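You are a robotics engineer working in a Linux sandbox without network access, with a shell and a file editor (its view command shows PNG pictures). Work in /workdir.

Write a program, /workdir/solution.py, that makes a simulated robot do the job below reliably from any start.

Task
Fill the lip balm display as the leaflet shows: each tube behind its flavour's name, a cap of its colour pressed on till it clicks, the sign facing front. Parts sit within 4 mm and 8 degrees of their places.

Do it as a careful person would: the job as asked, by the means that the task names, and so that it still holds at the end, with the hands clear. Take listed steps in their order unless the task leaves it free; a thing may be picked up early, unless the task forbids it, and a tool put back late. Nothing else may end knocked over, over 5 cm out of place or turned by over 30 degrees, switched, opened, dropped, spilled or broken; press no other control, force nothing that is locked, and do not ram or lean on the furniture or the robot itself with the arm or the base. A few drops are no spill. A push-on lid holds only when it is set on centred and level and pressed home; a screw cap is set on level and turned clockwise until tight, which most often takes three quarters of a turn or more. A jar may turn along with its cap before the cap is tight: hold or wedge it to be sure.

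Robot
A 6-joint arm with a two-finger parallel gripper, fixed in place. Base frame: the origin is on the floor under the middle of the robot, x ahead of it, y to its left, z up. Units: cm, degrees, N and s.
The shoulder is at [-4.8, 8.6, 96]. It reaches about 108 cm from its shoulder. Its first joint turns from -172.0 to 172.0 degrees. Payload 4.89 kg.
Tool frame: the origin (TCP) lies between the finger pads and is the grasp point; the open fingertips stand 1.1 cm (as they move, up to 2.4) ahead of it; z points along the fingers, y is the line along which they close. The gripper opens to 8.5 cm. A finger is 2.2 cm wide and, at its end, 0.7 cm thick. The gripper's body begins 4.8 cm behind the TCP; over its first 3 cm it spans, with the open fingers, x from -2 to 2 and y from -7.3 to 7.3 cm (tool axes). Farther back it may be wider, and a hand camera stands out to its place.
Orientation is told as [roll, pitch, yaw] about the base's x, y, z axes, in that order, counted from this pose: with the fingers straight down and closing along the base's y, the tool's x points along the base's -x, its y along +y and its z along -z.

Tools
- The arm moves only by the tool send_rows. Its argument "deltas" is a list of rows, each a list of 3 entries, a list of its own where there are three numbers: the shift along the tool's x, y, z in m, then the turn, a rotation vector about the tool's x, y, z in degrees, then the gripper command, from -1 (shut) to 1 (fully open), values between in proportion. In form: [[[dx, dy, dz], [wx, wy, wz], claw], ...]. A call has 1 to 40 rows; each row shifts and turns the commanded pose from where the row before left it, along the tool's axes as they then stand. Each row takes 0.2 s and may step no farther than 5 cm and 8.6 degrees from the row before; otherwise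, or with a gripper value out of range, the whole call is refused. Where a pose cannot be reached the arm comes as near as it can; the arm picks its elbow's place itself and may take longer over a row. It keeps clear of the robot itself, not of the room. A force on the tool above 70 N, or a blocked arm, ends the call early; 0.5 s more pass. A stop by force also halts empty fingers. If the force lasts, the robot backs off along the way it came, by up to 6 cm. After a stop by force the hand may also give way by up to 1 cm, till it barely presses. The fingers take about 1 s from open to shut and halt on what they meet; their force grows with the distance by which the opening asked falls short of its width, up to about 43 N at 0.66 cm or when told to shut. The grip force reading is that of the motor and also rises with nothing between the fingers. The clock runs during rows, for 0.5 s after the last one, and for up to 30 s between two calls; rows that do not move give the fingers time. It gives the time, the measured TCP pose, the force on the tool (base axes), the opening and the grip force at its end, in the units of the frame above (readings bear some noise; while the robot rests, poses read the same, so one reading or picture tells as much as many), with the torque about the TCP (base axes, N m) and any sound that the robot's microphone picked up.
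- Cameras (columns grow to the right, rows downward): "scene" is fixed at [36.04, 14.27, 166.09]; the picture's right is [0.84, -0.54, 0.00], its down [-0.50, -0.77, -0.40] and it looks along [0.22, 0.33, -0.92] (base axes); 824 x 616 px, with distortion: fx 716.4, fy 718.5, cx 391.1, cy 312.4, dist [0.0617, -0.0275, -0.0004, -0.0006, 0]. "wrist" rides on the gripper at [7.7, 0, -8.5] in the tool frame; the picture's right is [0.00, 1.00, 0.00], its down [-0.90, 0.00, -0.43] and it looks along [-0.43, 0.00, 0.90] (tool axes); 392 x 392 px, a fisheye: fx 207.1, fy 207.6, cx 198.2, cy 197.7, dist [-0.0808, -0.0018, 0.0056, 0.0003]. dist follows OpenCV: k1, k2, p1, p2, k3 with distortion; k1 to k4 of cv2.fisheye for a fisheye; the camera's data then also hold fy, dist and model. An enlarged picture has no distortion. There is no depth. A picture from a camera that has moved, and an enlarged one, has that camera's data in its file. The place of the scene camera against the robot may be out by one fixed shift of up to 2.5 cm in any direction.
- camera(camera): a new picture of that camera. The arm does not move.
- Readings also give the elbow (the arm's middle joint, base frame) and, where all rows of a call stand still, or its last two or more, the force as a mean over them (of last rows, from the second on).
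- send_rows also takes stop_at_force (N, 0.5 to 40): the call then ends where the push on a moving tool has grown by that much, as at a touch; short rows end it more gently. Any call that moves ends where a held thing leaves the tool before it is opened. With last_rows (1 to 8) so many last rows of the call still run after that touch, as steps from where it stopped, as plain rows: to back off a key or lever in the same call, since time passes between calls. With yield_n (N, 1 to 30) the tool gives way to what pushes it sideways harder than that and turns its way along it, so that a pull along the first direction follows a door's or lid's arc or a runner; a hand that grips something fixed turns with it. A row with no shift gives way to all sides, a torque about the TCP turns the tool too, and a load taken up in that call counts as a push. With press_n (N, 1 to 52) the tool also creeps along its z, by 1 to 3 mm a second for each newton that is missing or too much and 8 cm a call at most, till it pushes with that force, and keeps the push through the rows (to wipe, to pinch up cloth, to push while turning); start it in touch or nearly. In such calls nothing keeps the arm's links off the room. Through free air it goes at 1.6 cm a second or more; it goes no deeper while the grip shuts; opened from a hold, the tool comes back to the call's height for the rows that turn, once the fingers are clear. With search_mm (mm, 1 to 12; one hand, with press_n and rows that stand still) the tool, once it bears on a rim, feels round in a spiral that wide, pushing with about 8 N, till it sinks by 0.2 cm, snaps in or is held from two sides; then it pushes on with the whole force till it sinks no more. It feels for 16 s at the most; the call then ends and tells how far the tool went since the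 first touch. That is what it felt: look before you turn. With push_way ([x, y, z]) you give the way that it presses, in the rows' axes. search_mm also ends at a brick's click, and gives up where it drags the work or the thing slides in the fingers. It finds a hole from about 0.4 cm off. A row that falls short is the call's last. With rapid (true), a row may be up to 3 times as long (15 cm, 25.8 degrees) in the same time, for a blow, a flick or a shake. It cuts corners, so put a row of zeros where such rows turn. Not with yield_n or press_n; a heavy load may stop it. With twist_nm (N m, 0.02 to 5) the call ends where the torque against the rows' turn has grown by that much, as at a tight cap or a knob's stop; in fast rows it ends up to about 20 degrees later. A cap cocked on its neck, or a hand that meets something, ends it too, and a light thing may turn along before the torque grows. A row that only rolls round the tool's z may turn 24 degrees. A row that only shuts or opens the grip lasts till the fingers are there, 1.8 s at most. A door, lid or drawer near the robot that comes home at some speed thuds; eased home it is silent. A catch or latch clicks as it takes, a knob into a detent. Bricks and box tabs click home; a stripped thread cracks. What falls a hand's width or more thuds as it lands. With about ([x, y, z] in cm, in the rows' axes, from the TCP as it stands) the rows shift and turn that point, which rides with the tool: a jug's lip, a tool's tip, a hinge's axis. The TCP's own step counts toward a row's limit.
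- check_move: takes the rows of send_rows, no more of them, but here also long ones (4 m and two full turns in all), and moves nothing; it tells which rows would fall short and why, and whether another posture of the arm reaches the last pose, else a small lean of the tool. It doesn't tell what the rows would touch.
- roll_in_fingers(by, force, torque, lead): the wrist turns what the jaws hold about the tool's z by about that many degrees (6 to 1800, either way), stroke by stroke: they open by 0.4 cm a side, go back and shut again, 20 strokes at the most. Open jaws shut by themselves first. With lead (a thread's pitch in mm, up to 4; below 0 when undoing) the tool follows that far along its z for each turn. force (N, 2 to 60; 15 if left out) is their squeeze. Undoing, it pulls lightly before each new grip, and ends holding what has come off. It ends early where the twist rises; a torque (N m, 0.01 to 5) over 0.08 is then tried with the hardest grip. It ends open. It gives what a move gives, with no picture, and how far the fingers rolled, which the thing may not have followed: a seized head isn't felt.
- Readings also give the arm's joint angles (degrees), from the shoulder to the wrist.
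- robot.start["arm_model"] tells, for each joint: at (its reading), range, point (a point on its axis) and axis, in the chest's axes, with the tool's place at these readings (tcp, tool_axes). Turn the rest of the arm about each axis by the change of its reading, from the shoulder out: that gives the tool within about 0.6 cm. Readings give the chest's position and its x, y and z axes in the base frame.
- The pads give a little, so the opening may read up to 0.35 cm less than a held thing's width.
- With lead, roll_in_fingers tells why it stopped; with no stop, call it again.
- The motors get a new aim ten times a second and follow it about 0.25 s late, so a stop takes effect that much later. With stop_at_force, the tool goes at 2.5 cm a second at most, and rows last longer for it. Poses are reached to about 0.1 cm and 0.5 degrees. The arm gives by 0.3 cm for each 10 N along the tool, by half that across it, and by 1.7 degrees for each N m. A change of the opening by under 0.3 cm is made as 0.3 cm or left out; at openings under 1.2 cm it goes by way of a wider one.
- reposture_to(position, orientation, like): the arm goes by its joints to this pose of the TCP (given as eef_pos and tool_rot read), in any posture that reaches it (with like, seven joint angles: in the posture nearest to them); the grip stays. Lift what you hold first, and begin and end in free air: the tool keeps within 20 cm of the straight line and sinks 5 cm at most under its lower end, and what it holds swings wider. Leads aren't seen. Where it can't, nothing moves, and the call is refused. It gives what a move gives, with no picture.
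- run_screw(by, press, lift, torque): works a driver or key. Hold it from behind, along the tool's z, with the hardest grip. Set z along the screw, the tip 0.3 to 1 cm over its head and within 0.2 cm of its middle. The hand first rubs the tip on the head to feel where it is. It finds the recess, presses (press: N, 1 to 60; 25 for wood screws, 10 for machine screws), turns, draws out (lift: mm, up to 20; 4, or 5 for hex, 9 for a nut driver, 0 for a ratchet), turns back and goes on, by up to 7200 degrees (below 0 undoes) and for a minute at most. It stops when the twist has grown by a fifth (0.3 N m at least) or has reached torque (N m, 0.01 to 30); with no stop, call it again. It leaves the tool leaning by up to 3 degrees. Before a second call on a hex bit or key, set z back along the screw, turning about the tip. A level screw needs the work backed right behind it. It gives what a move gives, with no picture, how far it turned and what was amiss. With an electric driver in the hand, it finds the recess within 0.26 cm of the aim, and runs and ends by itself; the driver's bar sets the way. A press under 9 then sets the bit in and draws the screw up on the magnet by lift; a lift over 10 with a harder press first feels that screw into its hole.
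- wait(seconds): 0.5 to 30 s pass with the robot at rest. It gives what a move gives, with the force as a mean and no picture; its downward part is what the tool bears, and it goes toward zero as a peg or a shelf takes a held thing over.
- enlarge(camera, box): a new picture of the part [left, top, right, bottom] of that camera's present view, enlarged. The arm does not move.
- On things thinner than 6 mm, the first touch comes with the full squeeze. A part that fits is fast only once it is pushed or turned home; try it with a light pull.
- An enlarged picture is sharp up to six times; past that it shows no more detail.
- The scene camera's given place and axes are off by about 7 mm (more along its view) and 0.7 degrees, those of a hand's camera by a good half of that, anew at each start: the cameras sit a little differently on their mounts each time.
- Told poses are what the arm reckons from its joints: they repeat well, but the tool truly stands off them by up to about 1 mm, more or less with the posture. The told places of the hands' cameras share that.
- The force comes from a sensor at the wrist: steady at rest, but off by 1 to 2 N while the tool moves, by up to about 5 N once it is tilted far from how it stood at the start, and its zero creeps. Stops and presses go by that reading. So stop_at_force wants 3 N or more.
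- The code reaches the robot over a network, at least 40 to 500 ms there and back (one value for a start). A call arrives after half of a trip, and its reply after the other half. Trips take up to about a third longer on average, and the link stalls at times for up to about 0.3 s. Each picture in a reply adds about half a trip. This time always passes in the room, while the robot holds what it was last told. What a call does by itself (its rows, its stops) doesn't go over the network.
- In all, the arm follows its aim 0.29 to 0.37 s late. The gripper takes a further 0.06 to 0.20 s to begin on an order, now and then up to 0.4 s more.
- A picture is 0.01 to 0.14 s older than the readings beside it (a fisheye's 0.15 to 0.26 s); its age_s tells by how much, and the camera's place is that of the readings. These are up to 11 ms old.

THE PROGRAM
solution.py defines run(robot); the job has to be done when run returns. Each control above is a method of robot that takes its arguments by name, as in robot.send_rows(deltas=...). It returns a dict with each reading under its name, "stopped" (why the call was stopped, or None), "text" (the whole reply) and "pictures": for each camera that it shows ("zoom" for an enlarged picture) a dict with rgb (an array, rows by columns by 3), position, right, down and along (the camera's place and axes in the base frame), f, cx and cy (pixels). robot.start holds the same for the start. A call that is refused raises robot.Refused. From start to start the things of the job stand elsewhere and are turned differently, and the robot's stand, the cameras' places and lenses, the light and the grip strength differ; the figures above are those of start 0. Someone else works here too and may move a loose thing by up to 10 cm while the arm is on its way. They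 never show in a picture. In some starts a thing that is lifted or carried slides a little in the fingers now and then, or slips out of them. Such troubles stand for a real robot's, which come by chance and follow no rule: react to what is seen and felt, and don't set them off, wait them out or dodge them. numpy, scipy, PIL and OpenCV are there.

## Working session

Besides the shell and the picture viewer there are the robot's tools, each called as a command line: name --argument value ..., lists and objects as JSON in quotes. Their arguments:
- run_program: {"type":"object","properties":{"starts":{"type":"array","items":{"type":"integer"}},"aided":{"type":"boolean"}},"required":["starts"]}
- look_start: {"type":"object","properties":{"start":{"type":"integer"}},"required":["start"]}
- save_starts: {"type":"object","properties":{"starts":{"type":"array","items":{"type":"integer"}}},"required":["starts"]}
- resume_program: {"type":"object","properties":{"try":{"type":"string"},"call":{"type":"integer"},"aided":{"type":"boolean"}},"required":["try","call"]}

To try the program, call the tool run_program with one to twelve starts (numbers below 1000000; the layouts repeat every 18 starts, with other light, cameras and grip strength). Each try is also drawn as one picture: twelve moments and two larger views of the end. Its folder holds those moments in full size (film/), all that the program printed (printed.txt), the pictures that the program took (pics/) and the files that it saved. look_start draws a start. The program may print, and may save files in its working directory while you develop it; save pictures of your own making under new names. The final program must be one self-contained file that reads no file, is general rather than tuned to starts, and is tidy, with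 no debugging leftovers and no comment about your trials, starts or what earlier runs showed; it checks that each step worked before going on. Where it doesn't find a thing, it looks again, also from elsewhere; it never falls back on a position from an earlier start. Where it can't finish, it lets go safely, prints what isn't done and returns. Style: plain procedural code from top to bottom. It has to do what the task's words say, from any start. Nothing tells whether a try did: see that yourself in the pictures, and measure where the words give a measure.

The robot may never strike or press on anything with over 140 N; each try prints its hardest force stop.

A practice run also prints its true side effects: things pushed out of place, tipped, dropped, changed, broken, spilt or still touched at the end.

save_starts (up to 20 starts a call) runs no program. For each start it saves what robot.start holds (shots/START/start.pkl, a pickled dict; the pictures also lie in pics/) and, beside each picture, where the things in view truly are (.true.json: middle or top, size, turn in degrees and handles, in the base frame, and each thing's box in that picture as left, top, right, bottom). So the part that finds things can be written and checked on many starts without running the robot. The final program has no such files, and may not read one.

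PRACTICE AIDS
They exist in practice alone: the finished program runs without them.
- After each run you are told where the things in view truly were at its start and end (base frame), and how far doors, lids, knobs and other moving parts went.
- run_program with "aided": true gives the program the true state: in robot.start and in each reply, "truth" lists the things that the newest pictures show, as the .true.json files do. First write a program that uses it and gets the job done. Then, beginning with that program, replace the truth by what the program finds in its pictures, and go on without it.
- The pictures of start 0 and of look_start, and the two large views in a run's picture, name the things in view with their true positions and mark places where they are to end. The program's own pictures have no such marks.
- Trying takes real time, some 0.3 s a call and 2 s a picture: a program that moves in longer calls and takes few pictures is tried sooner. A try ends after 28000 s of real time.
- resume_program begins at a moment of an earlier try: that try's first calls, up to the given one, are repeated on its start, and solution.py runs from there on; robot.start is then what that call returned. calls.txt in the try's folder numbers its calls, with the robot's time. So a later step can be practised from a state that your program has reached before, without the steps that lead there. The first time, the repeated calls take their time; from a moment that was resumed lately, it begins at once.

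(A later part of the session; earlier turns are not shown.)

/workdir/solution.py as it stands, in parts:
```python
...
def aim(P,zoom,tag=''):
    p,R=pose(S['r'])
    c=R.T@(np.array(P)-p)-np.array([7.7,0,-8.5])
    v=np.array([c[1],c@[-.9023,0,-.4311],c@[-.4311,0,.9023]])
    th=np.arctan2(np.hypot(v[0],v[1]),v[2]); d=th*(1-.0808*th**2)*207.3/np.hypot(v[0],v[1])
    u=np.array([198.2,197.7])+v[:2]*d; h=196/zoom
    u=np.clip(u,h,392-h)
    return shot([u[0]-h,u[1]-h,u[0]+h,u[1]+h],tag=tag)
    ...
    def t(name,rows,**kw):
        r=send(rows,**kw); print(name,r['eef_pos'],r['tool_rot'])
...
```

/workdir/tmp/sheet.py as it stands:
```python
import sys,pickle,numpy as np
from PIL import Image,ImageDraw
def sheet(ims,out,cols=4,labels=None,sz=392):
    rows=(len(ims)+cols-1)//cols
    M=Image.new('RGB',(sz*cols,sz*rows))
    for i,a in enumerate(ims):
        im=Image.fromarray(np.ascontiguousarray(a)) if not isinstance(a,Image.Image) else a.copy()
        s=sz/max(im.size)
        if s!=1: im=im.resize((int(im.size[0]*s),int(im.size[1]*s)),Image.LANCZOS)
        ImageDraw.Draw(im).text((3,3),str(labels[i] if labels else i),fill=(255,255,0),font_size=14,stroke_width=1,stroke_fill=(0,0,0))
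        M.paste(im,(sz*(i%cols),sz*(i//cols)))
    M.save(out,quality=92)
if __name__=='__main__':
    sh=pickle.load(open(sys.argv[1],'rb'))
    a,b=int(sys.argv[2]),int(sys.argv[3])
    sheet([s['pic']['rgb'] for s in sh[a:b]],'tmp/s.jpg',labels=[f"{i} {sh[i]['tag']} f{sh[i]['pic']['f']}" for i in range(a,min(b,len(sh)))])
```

View /workdir/tmp/s.jpg

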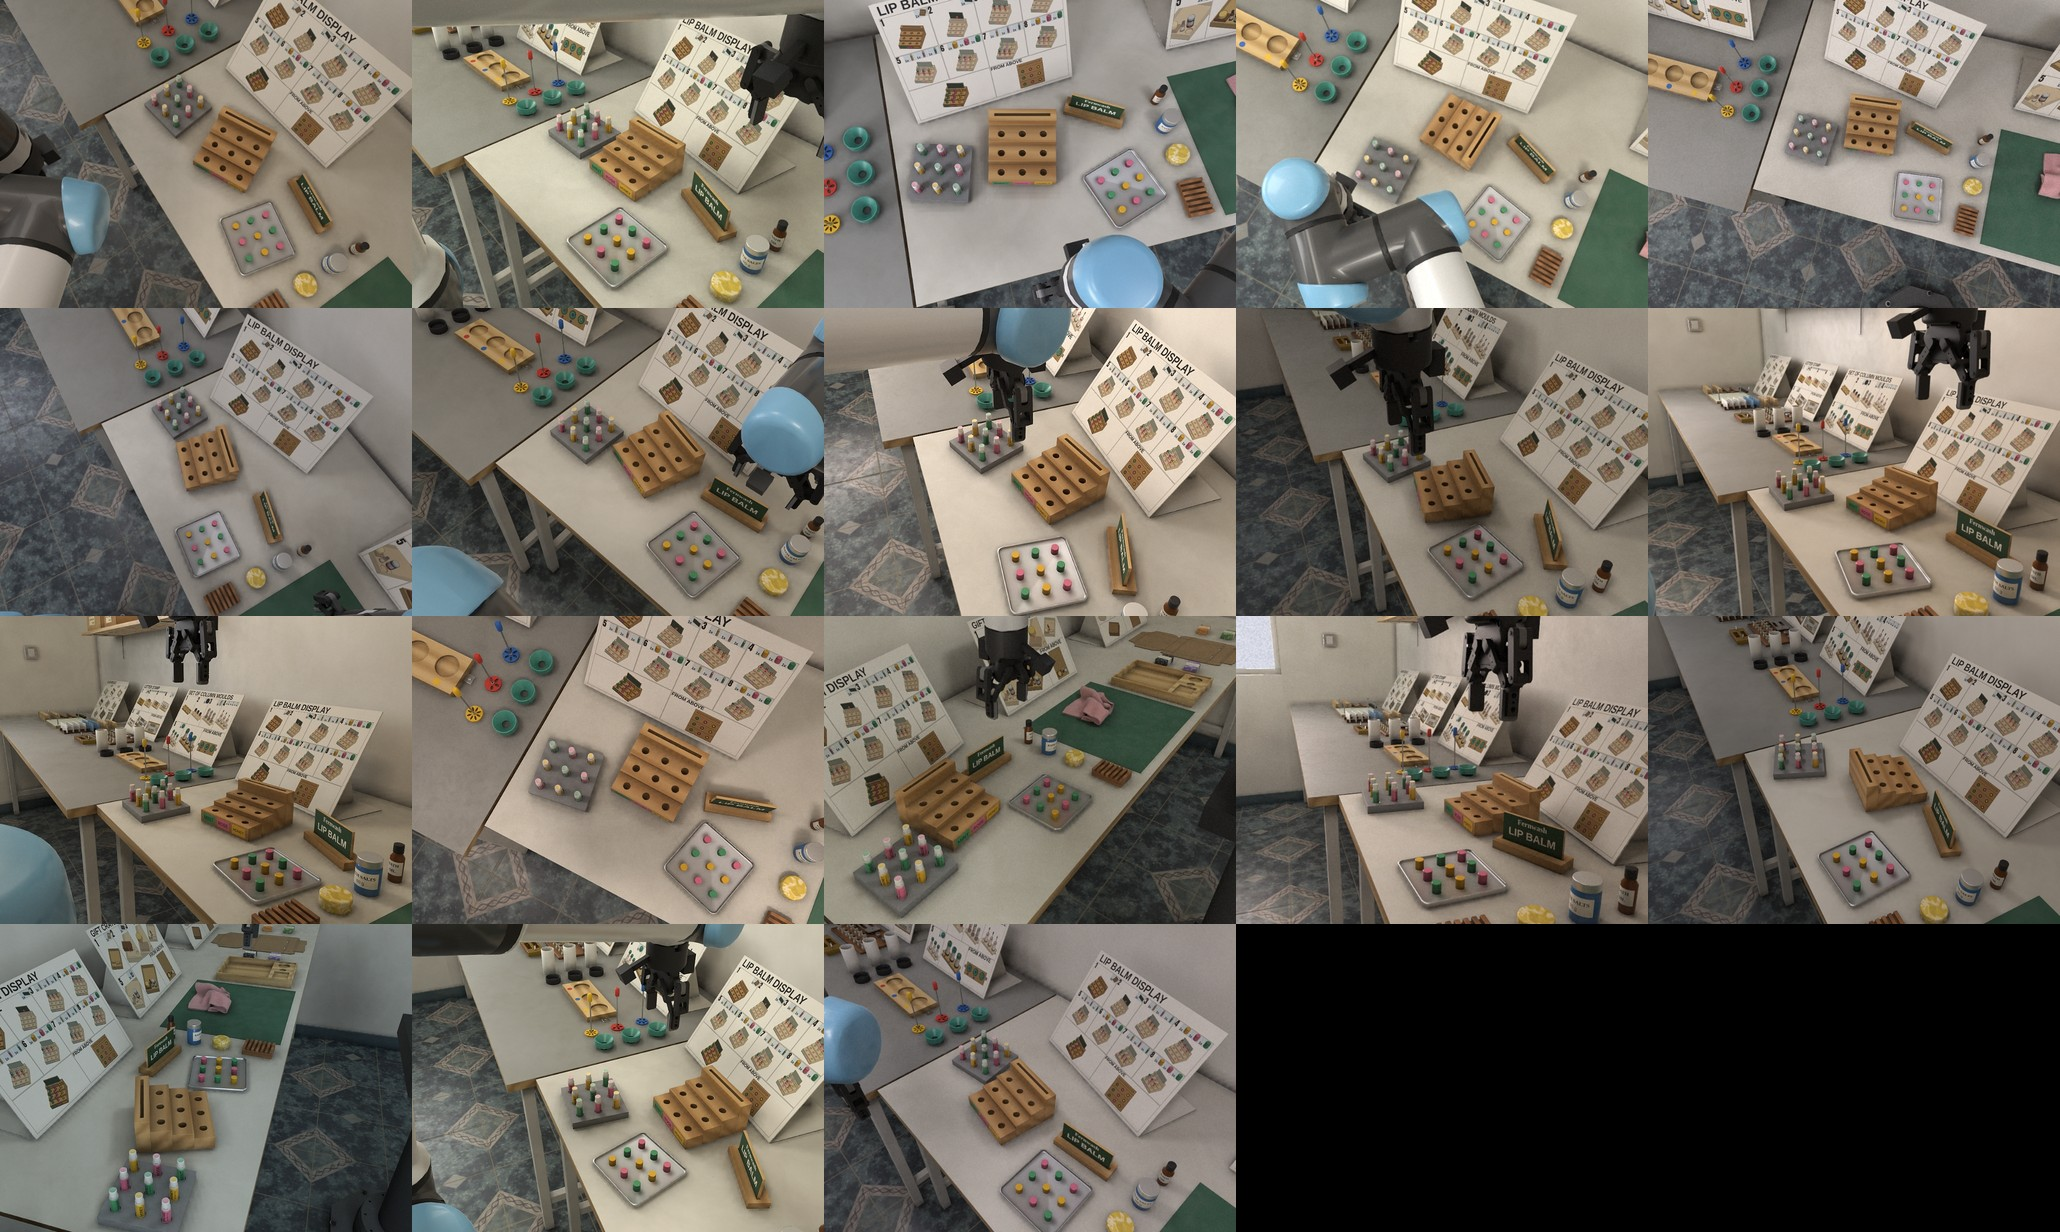

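```bash
mkdir -p /workdir/src && cd /workdir && cat > src/a_head.py <<'E'
"""Fill the lip balm display: the sign first, then row by row the tubes and their caps.

Lengths are in cm and angles in degrees. A pose is a pair (place, axes) in the base frame.
"""
import itertools
from types import SimpleNamespace

import cv2
import numpy as np
from scipy import ndimage
from scipy.spatial.transform import Rotation

# The arm and the hand.
SHOULDER = np.array([6.0, 0.0, 0.0])    # from the chest
SIDE_STEP, WRIST_LINK, HAND_LINK = 13.4, 10.0, 24.2
STRETCH = 80.8                          # the most that is asked from shoulder to wrist
ROLL = 165.0                            # the most that is asked of the last joint
FULL_OPEN = 8.5
FINGERTIP = 2.35                        # ahead of the TCP
LENS = np.array([7.7, 0.0, -8.5])       # the wrist camera in the tool frame
DOWN = np.diag([-1.0, 1.0, -1.0])
UP = np.array([0.0, 0.0, 1.0])

S = SimpleNamespace()                   # what is known of the robot and the room

E
cat > src/b_motion.py <<'E'

# ---------------------------------------------------------------- geometry

def spin(vector):
    """The rotation matrix for a rotation vector."""
    return Rotation.from_rotvec(vector, degrees=True).as_matrix()


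def spin_of(axes):
    """The rotation vector of a rotation matrix."""
    return Rotation.from_matrix(axes).as_rotvec(degrees=True)


def unit(vector):
    return vector / np.linalg.norm(vector, axis=-1, keepdims=True)


def wrap(angle):
    return (angle + 180.0) % 360.0 - 180.0


def bearing(vector):
    return np.degrees(np.arctan2(vector[1], vector[0]))


def level(angle):
    """The level unit vector of a bearing."""
    return spin(angle * UP)[:, 0]


def at_height(place, height):
    return np.array([place[0], place[1], height])


def world(pose, points):
    return pose[0] + np.asarray(points, float) @ pose[1].T


def local(pose, points):
    return (points - pose[0]) @ pose[1]


def attitude(heading, tilt=0.0):
    """Tool axes: the camera looks along the heading, and the fingers lean that way by tilt."""
    return spin(heading * UP) @ spin([0, -tilt, 0]) @ DOWN


# ---------------------------------------------------------------- the arm

def posture(place, axes):
    """The arm's stretch, its first joint and its last joint for a pose of the tool."""
    wrist = place - HAND_LINK * axes[:, 2] - S.shoulder
    first = bearing(wrist) - np.degrees(np.arcsin(min(1.0, SIDE_STEP / np.hypot(*wrist[:2]))))
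    side = level(first + 90)
    link = unit(np.cross(axes[:, 2], side))
    last = bearing(-link @ axes * [1, -1, 1])
    return np.linalg.norm(wrist - WRIST_LINK * link - SIDE_STEP * side), first, last


def outward(place):
    """The bearing of the arm when the tool stands upright at a place."""
    return posture(place, DOWN)[1]


def within_reach(place, axes):
    """The axes, leaned outward as far as it takes to reach the place."""
    for _ in range(120):
        stretch, first, _ = posture(place, axes)
        if stretch <= STRETCH:
            break
        axes = spin(0.5 * level(first - 90)) @ axes
    return axes


def tool():
    """The measured pose of the tool."""
    turn = Rotation.from_euler("xyz", S.reading["tool_rot"], degrees=True).as_matrix()
    return np.array(S.reading["eef_pos"], float), turn @ DOWN


def send(poses, **guard):
    """Steps the tool through the poses. Returns why it was stopped, or None."""
    claw = float(np.clip(2 * S.opening / FULL_OPEN - 1, -1, 1))
    for first in range(0, len(poses), 40):
        rows = []
        for pose in poses[first:first + 40]:
            rows.append([(local(S.aim, pose[0]) / 100).tolist(),
                         spin_of(S.aim[1].T @ pose[1]).tolist(), claw])
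            S.aim = pose
        S.reading = S.robot.send_rows(deltas=rows, **guard)
        S.heard += str(S.reading.get("heard", ""))
        place, axes = tool()
        astray = (np.linalg.norm(place - S.aim[0]) > 0.3
                  or np.linalg.norm(spin_of(axes.T @ S.aim[1])) > 1.2)
        if S.reading["stopped"] or (astray and not guard):
            S.aim = place, axes
        if S.reading["stopped"]:
            return S.reading["stopped"]
    return None


def split(place, axes):
    """A pose as seven numbers that can be blended: place, heading and lean."""
    lean = np.cross(-UP, axes[:, 2])
    lean = lean * np.degrees(np.arccos(np.clip(-axes[2, 2], -1, 1))) / max(np.linalg.norm(lean), 1e-9)
    middle = outward(place)
    heading = middle + wrap(bearing(-(spin(-lean) @ axes)[:, 0]) - middle)
    return np.r_[place, heading, lean]


def path(place, axes, step):
    """Poses along the straight line to a pose, each within reach and one row from the last."""
    begin, end = split(*S.aim), split(place, axes)
    count = int(max(np.linalg.norm(end[:3] - begin[:3]) / step, np.linalg.norm(end[3:] - begin[3:]) / 8)) + 1
    for _ in range(8):
        poses = [S.aim]
        for q in np.linspace(begin, end, count + 1)[1:]:
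            poses.append((q[:3], within_reach(q[:3], spin(q[4:]) @ attitude(q[3]))))
        if max(np.linalg.norm(spin_of(a[1].T @ b[1])) for a, b in zip(poses, poses[1:])) < 8.4:
            break
        count += count // 3 + 1
    return poses[1:]


def move(place, axes=None, step=4.0, **guard):
    """Goes straight to a pose and comes to rest. Returns why it was stopped, or None."""
    poses = path(np.asarray(place, float), S.aim[1] if axes is None else axes, step)
    return send(poses + poses[-1:] * (0 if guard else 2), **guard)


def grip(opening):
    """Sets the fingers and returns the opening that they reach."""
    S.opening = opening
    send([S.aim] * 4)
    return S.reading["opening"]

E
cat > src/collect0.py <<'E'
import pickle
SH=[]
def shot(P,rad,tag):
    pl,ax=tool()
    if P is None: r=S.robot.camera(camera='wrist')
    else:
        pts=np.array(P,float)+np.array([[rad,0,0],[-rad,0,0],[0,rad,0],[0,-rad,0]])
        c=local((pl,ax),pts)-LENS
        v=np.c_[c[:,1],c@[-.9023,0,-.4311],c@[-.4311,0,.9023]]
        h=np.hypot(v[:,0],v[:,1]);th=np.arctan2(h,v[:,2]);u=np.array([198.2,197.7])+v[:,:2]*(th*(1-.0808*th**2)*207.3/h)[:,None]
        hf=np.clip(np.ptp(u,axis=0).max()/2,33,150);m=np.clip((u.min(0)+u.max(0))/2,hf,392-hf)
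        r=S.robot.enlarge(camera='wrist',box=[float(b) for b in np.r_[m-hf,m+hf]])
    p=list(r['pictures'].values())[0]
    SH.append(dict(tag=tag,pic=p,r={k:v for k,v in S.reading.items() if k not in('pictures','truth')},truth=r.get('truth')))
    return r.get('truth') or []
def mv(p,ax):
    s=move(p,ax); q=S.reading['joint angles']; a=posture(*tool())
    e=np.linalg.norm(tool()[0]-p)
    if s or e>.3 or abs(a[1]-q[0])>.5 or abs(wrap(a[2]-q[6]))>.5: print('!',s,np.round(p,1),round(e,2),np.round(a,1),q)
def run(robot):
    S.robot=robot;S.reading=robot.start;S.aim=tool();S.opening=8.5;S.heard=''
    S.shoulder=np.array(robot.start['chest position'])+SHOULDER
    sc=robot.start['pictures']['scene']
    C=sc['position']+sc['along']*(84-sc['position'][2])/sc['along'][2]
    v=C-S.shoulder;v[2]=0;P=at_height(S.shoulder+unit(v)*min(np.linalg.norm(v),62),112)
    mv(at_height(S.aim[0],112),S.aim[1]); mv(P,attitude(outward(P)))
    T=shot(None,0,'fish')
    shot(at_height(P,76),36,'wide')
    D=[t for t in T if 'display' in t['name'] and 'sign' not in t['name']][0]
    G=[t for t in T if 'sign' in t['name']][0]
    d=np.array(D['centre']);dy=D['yaw'];o=outward(d);e=level(o);sd=level(o+90)
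    for hd,lean in((0,[0,0,0]),(75,25*e),(-75,-25*e),(0,-25*sd)):
        ax=spin(lean)@attitude(o+hd); ax=spin(-10*sd)@ax
        for _ in range(3):
            p=d-27*(ax@unit(np.array([-.15,0,1])))-ax@LENS; ax=within_reach(p,ax)
        mv(p,ax); shot(d,11.5,'cal')
    p=at_height(d-8*level(dy+90),94);hd=outward(p)+np.clip(wrap(dy+90-outward(p)),-160,160)
    mv(p,attitude(hd)); shot(d,11.5,'front')
    p=at_height(d,110)-4*e; mv(p,attitude(o,8)); T=shot(None,0,'fish2')
    a=shot(at_height(d,76)+22*sd-6*e,22,'left'); b=shot(at_height(d,76)-22*sd-6*e,22,'right')
    g=np.array(G['centre']);gy=G['yaw'];S.opening=2.7
    p=at_height(g,95); mv(p,attitude(gy+90)); shot(g,10,'signfront')
    p=at_height(g,95)+6*level(gy+90); mv(p,attitude(gy+180)); shot(g,10,'signback')
    p=at_height(g,88)-2*level(gy+180); mv(p,attitude(gy+180)); shot(g+[0,0,3.5],7.5,'signhover'); mv(at_height(p,95),attitude(gy+180))
    for nm,TT,top in(('cap',b,76.2),('lip balm',a,80.7)):
        X=np.array([t['centre'] for t in TT if t['name'].endswith(nm)])
        if not len(X): continue
        m=at_height(X.mean(0),top)
        p=at_height(m,95)+3*level(outward(m)); mv(p,attitude(outward(m))); shot(m,11,nm+' high')
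        x=at_height(X[0],top); ax=within_reach(x+[0,0,5.5],attitude(outward(x)))
        mv(at_height(x,95),ax); mv(x+[0,0,5.5],ax); shot(x-[0,0,.8],1.8,nm+' hover'); mv(at_height(x,95),ax)
    pickle.dump(SH,open('shots.pkl','wb'))
E
cat src/a_head.py src/b_motion.py src/collect0.py > solution.py; python3 - <<'E'
import pickle,numpy as np
from solution import *
s=pickle.load(open('shots/0/start.pkl','rb'));S.reading=s;S.shoulder=np.array(s['chest position'])+SHOULDER
print(posture(*tool()),s['joint angles'])
for f in ('runs/004_start7/shots.pkl',):
    for x in pickle.load(open(f,'rb'))[2:8]:
        S.reading=x['r'];print(np.round(posture(*tool()),1),x['r']['joint angles'])
E
```

```text
(np.float64(49.236831987518144), np.float64(51.486178687359526), np.float64(51.386136133754576)) [51.5, -0.9, 0.0, 106.0, 105.1, 90.0, 51.4]
[67.3 22.9 10. ] [22.9, 32.2, 0.0, 69.1, 101.1, 90.4, 10.0]
[69.7 22.3  9.4] [22.3, 40.5, 0.0, 62.9, 103.5, 90.0, 9.4]
[ 67.   22.7 -80.2] [22.7, 31.9, 0.0, 69.8, 102.0, 89.8, -80.2]
[67.2 22.7 99.4] [22.7, 32.2, 0.0, 69.3, 101.2, 89.8, 99.4]
[  67.2   22.9 -160.2] [22.9, 32.1, 0.0, 69.4, 101.5, 90.3, -160.2]
[61.6 23.4 10.4] [23.4, 29.0, 0.0, 82.1, 111.0, 89.8, 10.4]
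```

run_program --starts '[18,19,20,21,22,23,24,25,26]' --aided true

```text
start 18: the program ran to its end; ended at 54 s after 37 calls; force stops 0; side effects: none; picture: runs/009_start18/film.png
truly, at the start (base frame, cm): lip balm display middle [65.9, 40.5, 78.2], turned -64.0 degrees; mint lip balm middle [61.0, 61.4, 77.6], turned -81.0 degrees; mint lip balm middle [57.2, 56.1, 77.6], turned -31.0 degrees; mint lip balm middle [64.8, 66.7, 77.6], turned 19.0 degrees; rose lip balm middle [55.7, 65.2, 77.6], turned -81.0 degrees; rose lip balm middle [61.7, 56.9, 77.6], turned -31.0 degrees; rose lip balm middle [65.5, 62.2, 77.6], turned 19.0 degrees; honey lip balm middle [56.4, 60.7, 77.6], turned -81.0 degrees; honey lip balm middle [60.2, 66.0, 77.6], turned -31.0 degrees; honey lip balm middle [66.3, 57.6, 77.6], turned 19.0 degrees; display sign middle [74.5, 18.4, 78.0], turned -99.0 degrees; green cap middle [53.2, 15.7, 75.3], turned -102.0 degrees; green cap middle [59.0, 22.9, 75.3], turned -102.0 degrees; green cap middle [62.1, 18.0, 75.3], turned -102.0 degrees; pink cap middle [54.0, 19.7, 75.3], turned -102.0 degrees; pink cap middle [63.0, 22.0, 75.3], turned -102.0 degrees
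truly, at the end (base frame, cm): lip balm display middle [65.9, 40.5, 78.2], turned -64.0 degrees; mint lip balm middle [61.0, 61.4, 77.6], turned -81.0 degrees; mint lip balm middle [57.2, 56.1, 77.6], turned -31.0 degrees; mint lip balm middle [64.8, 66.7, 77.6], turned 19.0 degrees; rose lip balm middle [55.7, 65.2, 77.6], turned -81.0 degrees; rose lip balm middle [61.7, 56.9, 77.6], turned -31.0 degrees; rose lip balm middle [65.5, 62.2, 77.6], turned 19.0 degrees; honey lip balm middle [56.4, 60.7, 77.6], turned -81.0 degrees; honey lip balm middle [60.2, 66.0, 77.6], turned -31.0 degrees; honey lip balm middle [66.3, 57.6, 77.6], turned 19.0 degrees; display sign middle [74.5, 18.4, 78.0], turned -99.0 degrees; green cap middle [53.2, 15.7, 75.3], turned -102.0 degrees; green cap middle [59.0, 22.9, 75.3], turned -102.0 degrees; green cap middle [62.1, 18.0, 75.3], turned -102.0 degrees; pink cap middle [54.0, 19.7, 75.3], turned -102.0 degrees; pink cap middle [63.0, 22.0, 75.3], turned -102.0 degrees

start 19: the program ran to its end; ended at 53 s after 37 calls; force stops 0; side effects: none; picture: runs/009_start19/film.png
truly, at the start (base frame, cm): lip balm display middle [66.5, 33.8, 78.2], turned -89.0 degrees; mint lip balm middle [65.5, 53.1, 77.6], turned -89.0 degrees; mint lip balm middle [61.0, 48.4, 77.6], turned -39.0 degrees; mint lip balm middle [70.1, 57.7, 77.6], turned 11.0 degrees; rose lip balm middle [60.9, 57.6, 77.6], turned -89.0 degrees; rose lip balm middle [65.6, 48.5, 77.6], turned -39.0 degrees; rose lip balm middle [70.1, 53.1, 77.6], turned 11.0 degrees; honey lip balm middle [60.9, 53.0, 77.6], turned -89.0 degrees; honey lip balm middle [65.5, 57.7, 77.6], turned -39.0 degrees; honey lip balm middle [70.2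, 48.5, 77.6], turned 11.0 degrees; display sign middle [68.1, 12.9, 78.0], turned -109.0 degrees; green cap middle [43.5, 14.9, 75.3], turned -90.0 degrees; green cap middle [47.7, 23.2, 75.3], turned -90.0 degrees; green cap middle [51.8, 19.0, 75.3], turned -90.0 degrees; pink cap middle [43.5, 19.0, 75.3], turned -90.0 degrees; pink cap middle [51.8, 23.2, 75.3], turned -90.0 degrees
truly, at the end (base frame, cm): lip balm display middle [66.5, 33.8, 78.2], turned -89.0 degrees; mint lip balm middle [65.5, 53.1, 77.6], turned -89.0 degrees; mint lip balm middle [61.0, 48.4, 77.6], turned -39.0 degrees; mint lip balm middle [70.1, 57.7, 77.6], turned 11.0 degrees; rose lip balm middle [60.9, 57.6, 77.6], turned -89.0 degrees; rose lip balm middle [65.6, 48.5, 77.6], turned -39.0 degrees; rose lip balm middle [70.1, 53.1, 77.6], turned 11.0 degrees; honey lip balm middle [60.9, 53.0, 77.6], turned -89.0 degrees; honey lip balm middle [65.5, 57.7, 77.6], turned -39.0 degrees; honey lip balm middle [70.2, 48.5, 77.6], turned 11.0 degrees; display sign middle [68.1, 12.9, 78.0], turned -109.0 degrees; green cap middle [43.5, 14.9, 75.3], turned -90.0 degrees; green cap middle [47.7, 23.2, 75.3], turned -90.0 degrees; green cap middle [51.8, 19.0, 75.3], turned -90.0 degrees; pink cap middle [43.5, 19.0, 75.3], turned -90.0 degrees; pink cap middle [51.8, 23.2, 75.3], turned -90.0 degrees

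start 20: the program ran to its end; ended at 54 s after 37 calls; force stops 0; side effects: none; picture: runs/009_start20/film.png
truly, at the start (base frame, cm): lip balm display middle [70.6, 35.4, 78.2], turned -104.0 degrees; mint lip balm middle [70.1, 55.6, 77.6], turned -106.0 degrees; mint lip balm middle [64.4, 52.5, 77.6], turned -56.0 degrees; mint lip balm middle [75.8, 58.7, 77.6], turned -6.0 degrees; rose lip balm middle [67.0, 61.3, 77.6], turned -106.0 degrees; rose lip balm middle [68.8, 51.2, 77.6], turned -56.0 degrees; rose lip balm middle [74.5, 54.3, 77.6], turned -6.0 degrees; honey lip balm middle [65.7, 56.9, 77.6], turned -106.0 degrees; honey lip balm middle [71.4, 60.0, 77.6], turned -56.0 degrees; honey lip balm middle [73.2, 49.9, 77.6], turned -6.0 degrees; display sign middle [76.6, 15.1, 78.0], turned -121.0 degrees; green cap middle [53.5, 8.5, 75.3], turned -72.0 degrees; green cap middle [55.0, 17.6, 75.3], turned -72.0 degrees; green cap middle [60.2, 14.9, 75.3], turned -72.0 degrees; pink cap middle [52.3, 12.4, 75.3], turned -72.0 degrees; pink cap middle [58.9, 18.9, 75.3], turned -72.0 degrees
truly, at the end (base frame, cm): lip balm display middle [70.6, 35.4, 78.2], turned -104.0 degrees; mint lip balm middle [70.1, 55.6, 77.6], turned -106.0 degrees; mint lip balm middle [64.4, 52.5, 77.6], turned -56.0 degrees; mint lip balm middle [75.8, 58.7, 77.6], turned -6.0 degrees; rose lip balm middle [67.0, 61.3, 77.6], turned -106.0 degrees; rose lip balm middle [68.8, 51.2, 77.6], turned -56.0 degrees; rose lip balm middle [74.5, 54.3, 77.6], turned -6.0 degrees; honey lip balm middle [65.7, 56.9, 77.6], turned -106.0 degrees; honey lip balm middle [71.4, 60.0, 77.6], turned -56.0 degrees; honey lip balm middle [73.2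, 49.9, 77.6], turned -6.0 degrees; display sign middle [76.6, 15.1, 78.0], turned -121.0 degrees; green cap middle [53.5, 8.5, 75.3], turned -72.0 degrees; green cap middle [55.0, 17.6, 75.3], turned -72.0 degrees; green cap middle [60.2, 14.9, 75.3], turned -72.0 degrees; pink cap middle [52.3, 12.4, 75.3], turned -72.0 degrees; pink cap middle [58.9, 18.9, 75.3], turned -72.0 degrees

start 21: the program ran to its end; ended at 74 s after 37 calls; force stops 0; side effects: none; picture: runs/009_start21/film.png
truly, at the start (base frame, cm): lip balm display middle [62.3, 34.6, 78.2], turned 174.0 degrees; mint lip balm middle [43.2, 48.2, 77.6], turned -89.0 degrees; mint lip balm middle [38.7, 43.5, 77.6], turned -39.0 degrees; mint lip balm middle [47.7, 52.9, 77.6], turned 11.0 degrees; rose lip balm middle [38.5, 52.7, 77.6], turned -89.0 degrees; rose lip balm middle [43.3, 43.6, 77.6], turned -39.0 degrees; rose lip balm middle [47.8, 48.3, 77.6], turned 11.0 degrees; honey lip balm middle [38.6, 48.1, 77.6], turned -89.0 degrees; honey lip balm middle [43.1, 52.8, 77.6], turned -39.0 degrees; honey lip balm middle [47.9, 43.7, 77.6], turned 11.0 degrees; display sign middle [64.8, 13.5, 78.0], turned -113.0 degrees; green cap middle [39.2, 12.2, 75.3], turned -103.0 degrees; green cap middle [45.0, 19.3, 75.3], turned -103.0 degrees; green cap middle [48.1, 14.4, 75.3], turned -103.0 degrees; pink cap middle [40.1, 16.2, 75.3], turned -103.0 degrees; pink cap middle [49.1, 18.4, 75.3], turned -103.0 degrees
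truly, at the end (base frame, cm): lip balm display middle [62.3, 34.6, 78.2], turned 174.0 degrees; mint lip balm middle [43.2, 48.2, 77.6], turned -89.0 degrees; mint lip balm middle [38.7, 43.5, 77.6], turned -39.0 degrees; mint lip balm middle [47.7, 52.9, 77.6], turned 11.0 degrees; rose lip balm middle [38.5, 52.7, 77.6], turned -89.0 degrees; rose lip balm middle [43.3, 43.6, 77.6], turned -39.0 degrees; rose lip balm middle [47.8, 48.3, 77.6], turned 11.0 degrees; honey lip balm middle [38.6, 48.1, 77.6], turned -89.0 degrees; honey lip balm middle [43.1, 52.8, 77.6], turned -39.0 degrees; honey lip balm middle [47.9, 43.7, 77.6], turned 11.0 degrees; display sign middle [64.8, 13.5, 78.0], turned -113.0 degrees; green cap middle [39.2, 12.2, 75.3], turned -103.0 degrees; green cap middle [45.0, 19.3, 75.3], turned -103.0 degrees; green cap middle [48.1, 14.4, 75.3], turned -103.0 degrees; pink cap middle [40.1, 16.2, 75.3], turned -103.0 degrees; pink cap middle [49.1, 18.4, 75.3], turned -103.0 degrees

start 22: the program ran to its end; ended at 56 s after 37 calls; force stops 0; side effects: none; picture: runs/009_start22/film.png
truly, at the start (base frame, cm): lip balm display middle [76.1, 49.5, 78.2], turned -83.0 degrees; mint lip balm middle [67.3, 67.5, 77.6], turned -92.0 degrees; mint lip balm middle [62.6, 63.1, 77.6], turned -42.0 degrees; mint lip balm middle [72.1, 72.0, 77.6], turned 8.0 degrees; rose lip balm middle [62.9, 72.3, 77.6], turned -92.0 degrees; rose lip balm middle [67.2, 62.9, 77.6], turned -42.0 degrees; rose lip balm middle [71.9, 67.4, 77.6], turned 8.0 degrees; honey lip balm middle [62.7, 67.7, 77.6], turned -92.0 degrees; honey lip balm middle [67.5, 72.1, 77.6], turned -42.0 degrees; honey lip balm middle [71.8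, 62.8, 77.6], turned 8.0 degrees; display sign middle [77.9, 30.4, 78.0], turned -106.0 degrees; green cap middle [54.6, 24.9, 75.3], turned -82.0 degrees; green cap middle [57.6, 33.7, 75.3], turned -82.0 degrees; green cap middle [62.2, 30.1, 75.3], turned -82.0 degrees; pink cap middle [54.0, 29.0, 75.3], turned -82.0 degrees; pink cap middle [61.7, 34.2, 75.3], turned -82.0 degrees
truly, at the end (base frame, cm): lip balm display middle [76.1, 49.5, 78.2], turned -83.0 degrees; mint lip balm middle [67.3, 67.5, 77.6], turned -92.0 degrees; mint lip balm middle [62.6, 63.1, 77.6], turned -42.0 degrees; mint lip balm middle [72.1, 72.0, 77.6], turned 8.0 degrees; rose lip balm middle [62.9, 72.3, 77.6], turned -92.0 degrees; rose lip balm middle [67.2, 62.9, 77.6], turned -42.0 degrees; rose lip balm middle [71.9, 67.4, 77.6], turned 8.0 degrees; honey lip balm middle [62.7, 67.7, 77.6], turned -92.0 degrees; honey lip balm middle [67.5, 72.1, 77.6], turned -42.0 degrees; honey lip balm middle [71.8, 62.8, 77.6], turned 8.0 degrees; display sign middle [77.9, 30.4, 78.0], turned -106.0 degrees; green cap middle [54.6, 24.9, 75.3], turned -82.0 degrees; green cap middle [57.6, 33.7, 75.3], turned -82.0 degrees; green cap middle [62.2, 30.1, 75.3], turned -82.0 degrees; pink cap middle [54.0, 29.0, 75.3], turned -82.0 degrees; pink cap middle [61.7, 34.2, 75.3], turned -82.0 degrees

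start 23: the program ran to its end; ended at 52 s after 37 calls; force stops 0; side effects: none; picture: runs/009_start23/film.png
truly, at the start (base frame, cm): lip balm display middle [65.8, 41.1, 78.2], turned -105.0 degrees; mint lip balm middle [66.9, 61.4, 77.6], turned -84.0 degrees; mint lip balm middle [62.8, 56.4, 77.6], turned -34.0 degrees; mint lip balm middle [71.0, 66.5, 77.6], turned 16.0 degrees; rose lip balm middle [61.8, 65.5, 77.6], turned -84.0 degrees; rose lip balm middle [67.4, 56.9, 77.6], turned -34.0 degrees; rose lip balm middle [71.5, 61.9, 77.6], turned 16.0 degrees; honey lip balm middle [62.3, 60.9, 77.6], turned -84.0 degrees; honey lip balm middle [66.4, 66.0, 77.6], turned -34.0 degrees; honey lip balm middle [72.0, 57.4, 77.6], turned 16.0 degrees; display sign middle [73.2, 16.5, 78.0], turned -105.0 degrees; green cap middle [49.4, 14.9, 75.3], turned -95.0 degrees; green cap middle [54.2, 22.8, 75.3], turned -95.0 degrees; green cap middle [58.0, 18.3, 75.3], turned -95.0 degrees; pink cap middle [49.7, 19.0, 75.3], turned -95.0 degrees; pink cap middle [58.3, 22.4, 75.3], turned -95.0 degrees
truly, at the end (base frame, cm): lip balm display middle [65.8, 41.1, 78.2], turned -105.0 degrees; mint lip balm middle [66.9, 61.4, 77.6], turned -84.0 degrees; mint lip balm middle [62.8, 56.4, 77.6], turned -34.0 degrees; mint lip balm middle [71.0, 66.5, 77.6], turned 16.0 degrees; rose lip balm middle [61.8, 65.5, 77.6], turned -84.0 degrees; rose lip balm middle [67.4, 56.9, 77.6], turned -34.0 degrees; rose lip balm middle [71.5, 61.9, 77.6], turned 16.0 degrees; honey lip balm middle [62.3, 60.9, 77.6], turned -84.0 degrees; honey lip balm middle [66.4, 66.0, 77.6], turned -34.0 degrees; honey lip balm middle [72.0,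 57.4, 77.6], turned 16.0 degrees; display sign middle [73.2, 16.5, 78.0], turned -105.0 degrees; pink cap middle [58.3, 22.4, 75.3], turned -95.0 degrees; yellow cap middle [50.1, 23.1, 75.3], turned -95.0 degrees; filling block middle [66.9, 61.4, 75.0], turned -84.0 degrees; pouring collar middle [65.3, 79.0, 75.4], turned -90.0 degrees; pouring collar middle [74.3, 79.0, 75.4], turned -90.0 degrees

start 24: the program ran to its end; ended at 57 s after 37 calls; force stops 0; side effects: none; picture: runs/009_start24/film.png
truly, at the start (base frame, cm): lip balm display middle [64.3, 40.9, 78.2], turned -110.0 degrees; mint lip balm middle [59.3, 60.3, 77.6], turned -93.0 degrees; mint lip balm middle [54.5, 56.0, 77.6], turned -43.0 degrees; mint lip balm middle [64.1, 64.7, 77.6], turned 7.0 degrees; rose lip balm middle [55.0, 65.2, 77.6], turned -93.0 degrees; rose lip balm middle [59.1, 55.8, 77.6], turned -43.0 degrees; rose lip balm middle [63.9, 60.1, 77.6], turned 7.0 degrees; honey lip balm middle [54.7, 60.6, 77.6], turned -93.0 degrees; honey lip balm middle [59.6, 64.9, 77.6], turned -43.0 degrees; honey lip balm middle [63.7, 55.5, 77.6], turned 7.0 degrees; display sign middle [66.1, 19.1, 78.0], turned -86.0 degrees; green cap middle [45.7, 16.6, 75.3], turned -102.0 degrees; green cap middle [51.4, 23.8, 75.3], turned -102.0 degrees; green cap middle [54.6, 18.9, 75.3], turned -102.0 degrees; pink cap middle [46.5, 20.6, 75.3], turned -102.0 degrees; pink cap middle [55.5, 23.0, 75.3], turned -102.0 degrees
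truly, at the end (base frame, cm): lip balm display middle [64.3, 40.9, 78.2], turned -110.0 degrees; mint lip balm middle [59.3, 60.3, 77.6], turned -93.0 degrees; mint lip balm middle [54.5, 56.0, 77.6], turned -43.0 degrees; mint lip balm middle [64.1, 64.7, 77.6], turned 7.0 degrees; rose lip balm middle [55.0, 65.2, 77.6], turned -93.0 degrees; rose lip balm middle [59.1, 55.8, 77.6], turned -43.0 degrees; rose lip balm middle [63.9, 60.1, 77.6], turned 7.0 degrees; honey lip balm middle [54.7, 60.6, 77.6], turned -93.0 degrees; honey lip balm middle [59.6, 64.9, 77.6], turned -43.0 degrees; honey lip balm middle [63.7, 55.5, 77.6], turned 7.0 degrees; display sign middle [66.1, 19.1, 78.0], turned -86.0 degrees; green cap middle [45.7, 16.6, 75.3], turned -102.0 degrees; green cap middle [51.4, 23.8, 75.3], turned -102.0 degrees; green cap middle [54.6, 18.9, 75.3], turned -102.0 degrees; pink cap middle [46.5, 20.6, 75.3], turned -102.0 degrees; pink cap middle [55.5, 23.0, 75.3], turned -102.0 degrees

start 25: the program ran to its end; ended at 50 s after 37 calls; force stops 0; side effects: none; picture: runs/009_start25/film.png
truly, at the start (base frame, cm): lip balm display middle [66.2, 39.9, 78.2], turned -77.0 degrees; mint lip balm middle [54.4, 60.0, 77.6], turned -69.0 degrees; mint lip balm middle [51.8, 54.1, 77.6], turned -19.0 degrees; mint lip balm middle [57.1, 65.9, 77.6], turned 31.0 degrees; rose lip balm middle [48.5, 62.7, 77.6], turned -69.0 degrees; rose lip balm middle [56.1, 55.7, 77.6], turned -19.0 degrees; rose lip balm middle [58.7, 61.6, 77.6], turned 31.0 degrees; honey lip balm middle [50.1, 58.4, 77.6], turned -69.0 degrees; honey lip balm middle [52.8, 64.3, 77.6], turned -19.0 degrees; honey lip balm middle [60.4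, 57.3, 77.6], turned 31.0 degrees; display sign middle [70.0, 17.1, 78.0], turned -115.0 degrees; green cap middle [49.0, 16.2, 75.3], turned -97.0 degrees; green cap middle [54.1, 23.9, 75.3], turned -97.0 degrees; green cap middle [57.7, 19.3, 75.3], turned -97.0 degrees; pink cap middle [49.5, 20.3, 75.3], turned -97.0 degrees; pink cap middle [58.2, 23.4, 75.3], turned -97.0 degrees
truly, at the end (base frame, cm): lip balm display middle [66.2, 39.9, 78.2], turned -77.0 degrees; mint lip balm middle [54.4, 60.0, 77.6], turned -69.0 degrees; mint lip balm middle [51.8, 54.1, 77.6], turned -19.0 degrees; mint lip balm middle [57.1, 65.9, 77.6], turned 31.0 degrees; rose lip balm middle [48.5, 62.7, 77.6], turned -69.0 degrees; rose lip balm middle [56.1, 55.7, 77.6], turned -19.0 degrees; rose lip balm middle [58.7, 61.6, 77.6], turned 31.0 degrees; honey lip balm middle [50.1, 58.4, 77.6], turned -69.0 degrees; honey lip balm middle [52.8, 64.3, 77.6], turned -19.0 degrees; honey lip balm middle [60.4, 57.3, 77.6], turned 31.0 degrees; display sign middle [70.0, 17.1, 78.0], turned -115.0 degrees; green cap middle [49.0, 16.2, 75.3], turned -97.0 degrees; green cap middle [54.1, 23.9, 75.3], turned -97.0 degrees; green cap middle [57.7, 19.3, 75.3], turned -97.0 degrees; pink cap middle [49.5, 20.3, 75.3], turned -97.0 degrees; pink cap middle [58.2, 23.4, 75.3], turned -97.0 degrees

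start 26: the program ran to its end; ended at 57 s after 37 calls; force stops 0; side effects: none; picture: runs/009_start26/film.png
truly, at the start (base frame, cm): lip balm display middle [72.0, 39.3, 78.2], turned -102.0 degrees; mint lip balm middle [64.7, 59.3, 77.6], turned -78.0 degrees; mint lip balm middle [61.2, 53.8, 77.6], turned -28.0 degrees; mint lip balm middle [68.2, 64.8, 77.6], turned 22.0 degrees; rose lip balm middle [59.2, 62.8, 77.6], turned -78.0 degrees; rose lip balm middle [65.7, 54.8, 77.6], turned -28.0 degrees; rose lip balm middle [69.2, 60.3, 77.6], turned 22.0 degrees; honey lip balm middle [60.2, 58.3, 77.6], turned -78.0 degrees; honey lip balm middle [63.7, 63.8, 77.6], turned -28.0 degrees; honey lip balm middle [70.2, 55.8, 77.6], turned 22.0 degrees; display sign middle [84.9, 16.9, 78.0], turned -118.0 degrees; green cap middle [64.5, 14.5, 75.3], turned -80.0 degrees; green cap middle [67.1, 23.4, 75.3], turned -80.0 degrees; green cap middle [71.9, 20.0, 75.3], turned -80.0 degrees; pink cap middle [63.7, 18.6, 75.3], turned -80.0 degrees; pink cap middle [71.1, 24.1, 75.3], turned -80.0 degrees
truly, at the end (base frame, cm): lip balm display middle [72.0, 39.3, 78.2], turned -102.0 degrees; mint lip balm middle [64.7, 59.3, 77.6], turned -78.0 degrees; mint lip balm middle [61.2, 53.8, 77.6], turned -28.0 degrees; mint lip balm middle [68.2, 64.8, 77.6], turned 22.0 degrees; rose lip balm middle [59.2, 62.8, 77.6], turned -78.0 degrees; rose lip balm middle [65.7, 54.8, 77.6], turned -28.0 degrees; rose lip balm middle [69.2, 60.3, 77.6], turned 22.0 degrees; honey lip balm middle [60.2, 58.3, 77.6], turned -78.0 degrees; honey lip balm middle [63.7, 63.8, 77.6], turned -28.0 degrees; honey lip balm middle [70.2,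 55.8, 77.6], turned 22.0 degrees; display sign middle [84.9, 16.9, 78.0], turned -118.0 degrees; green cap middle [64.5, 14.5, 75.3], turned -80.0 degrees; green cap middle [67.1, 23.4, 75.3], turned -80.0 degrees; green cap middle [71.9, 20.0, 75.3], turned -80.0 degrees; pink cap middle [63.7, 18.6, 75.3], turned -80.0 degrees; pink cap middle [71.1, 24.1, 75.3], turned -80.0 degrees
```

```bash
cd /workdir && cat runs/009_start*/printed.txt | head; python3 tmp/sheet.py runs/009_start22/shots.pkl 0 17; python3 - <<'E'
import pickle,sys
sys.path.insert(0,'tmp')
from sheet import sheet
sh=pickle.load(open('runs/009_start22/shots.pkl','rb'))
sheet([s['pic']['rgb'] for s in sh],'tmp/s.jpg',cols=6,sz=330,labels=[f"{i} {s['tag']} f{s['pic']['f']}" for i,s in enumerate(sh)])
E
```

```text
(no output)
```

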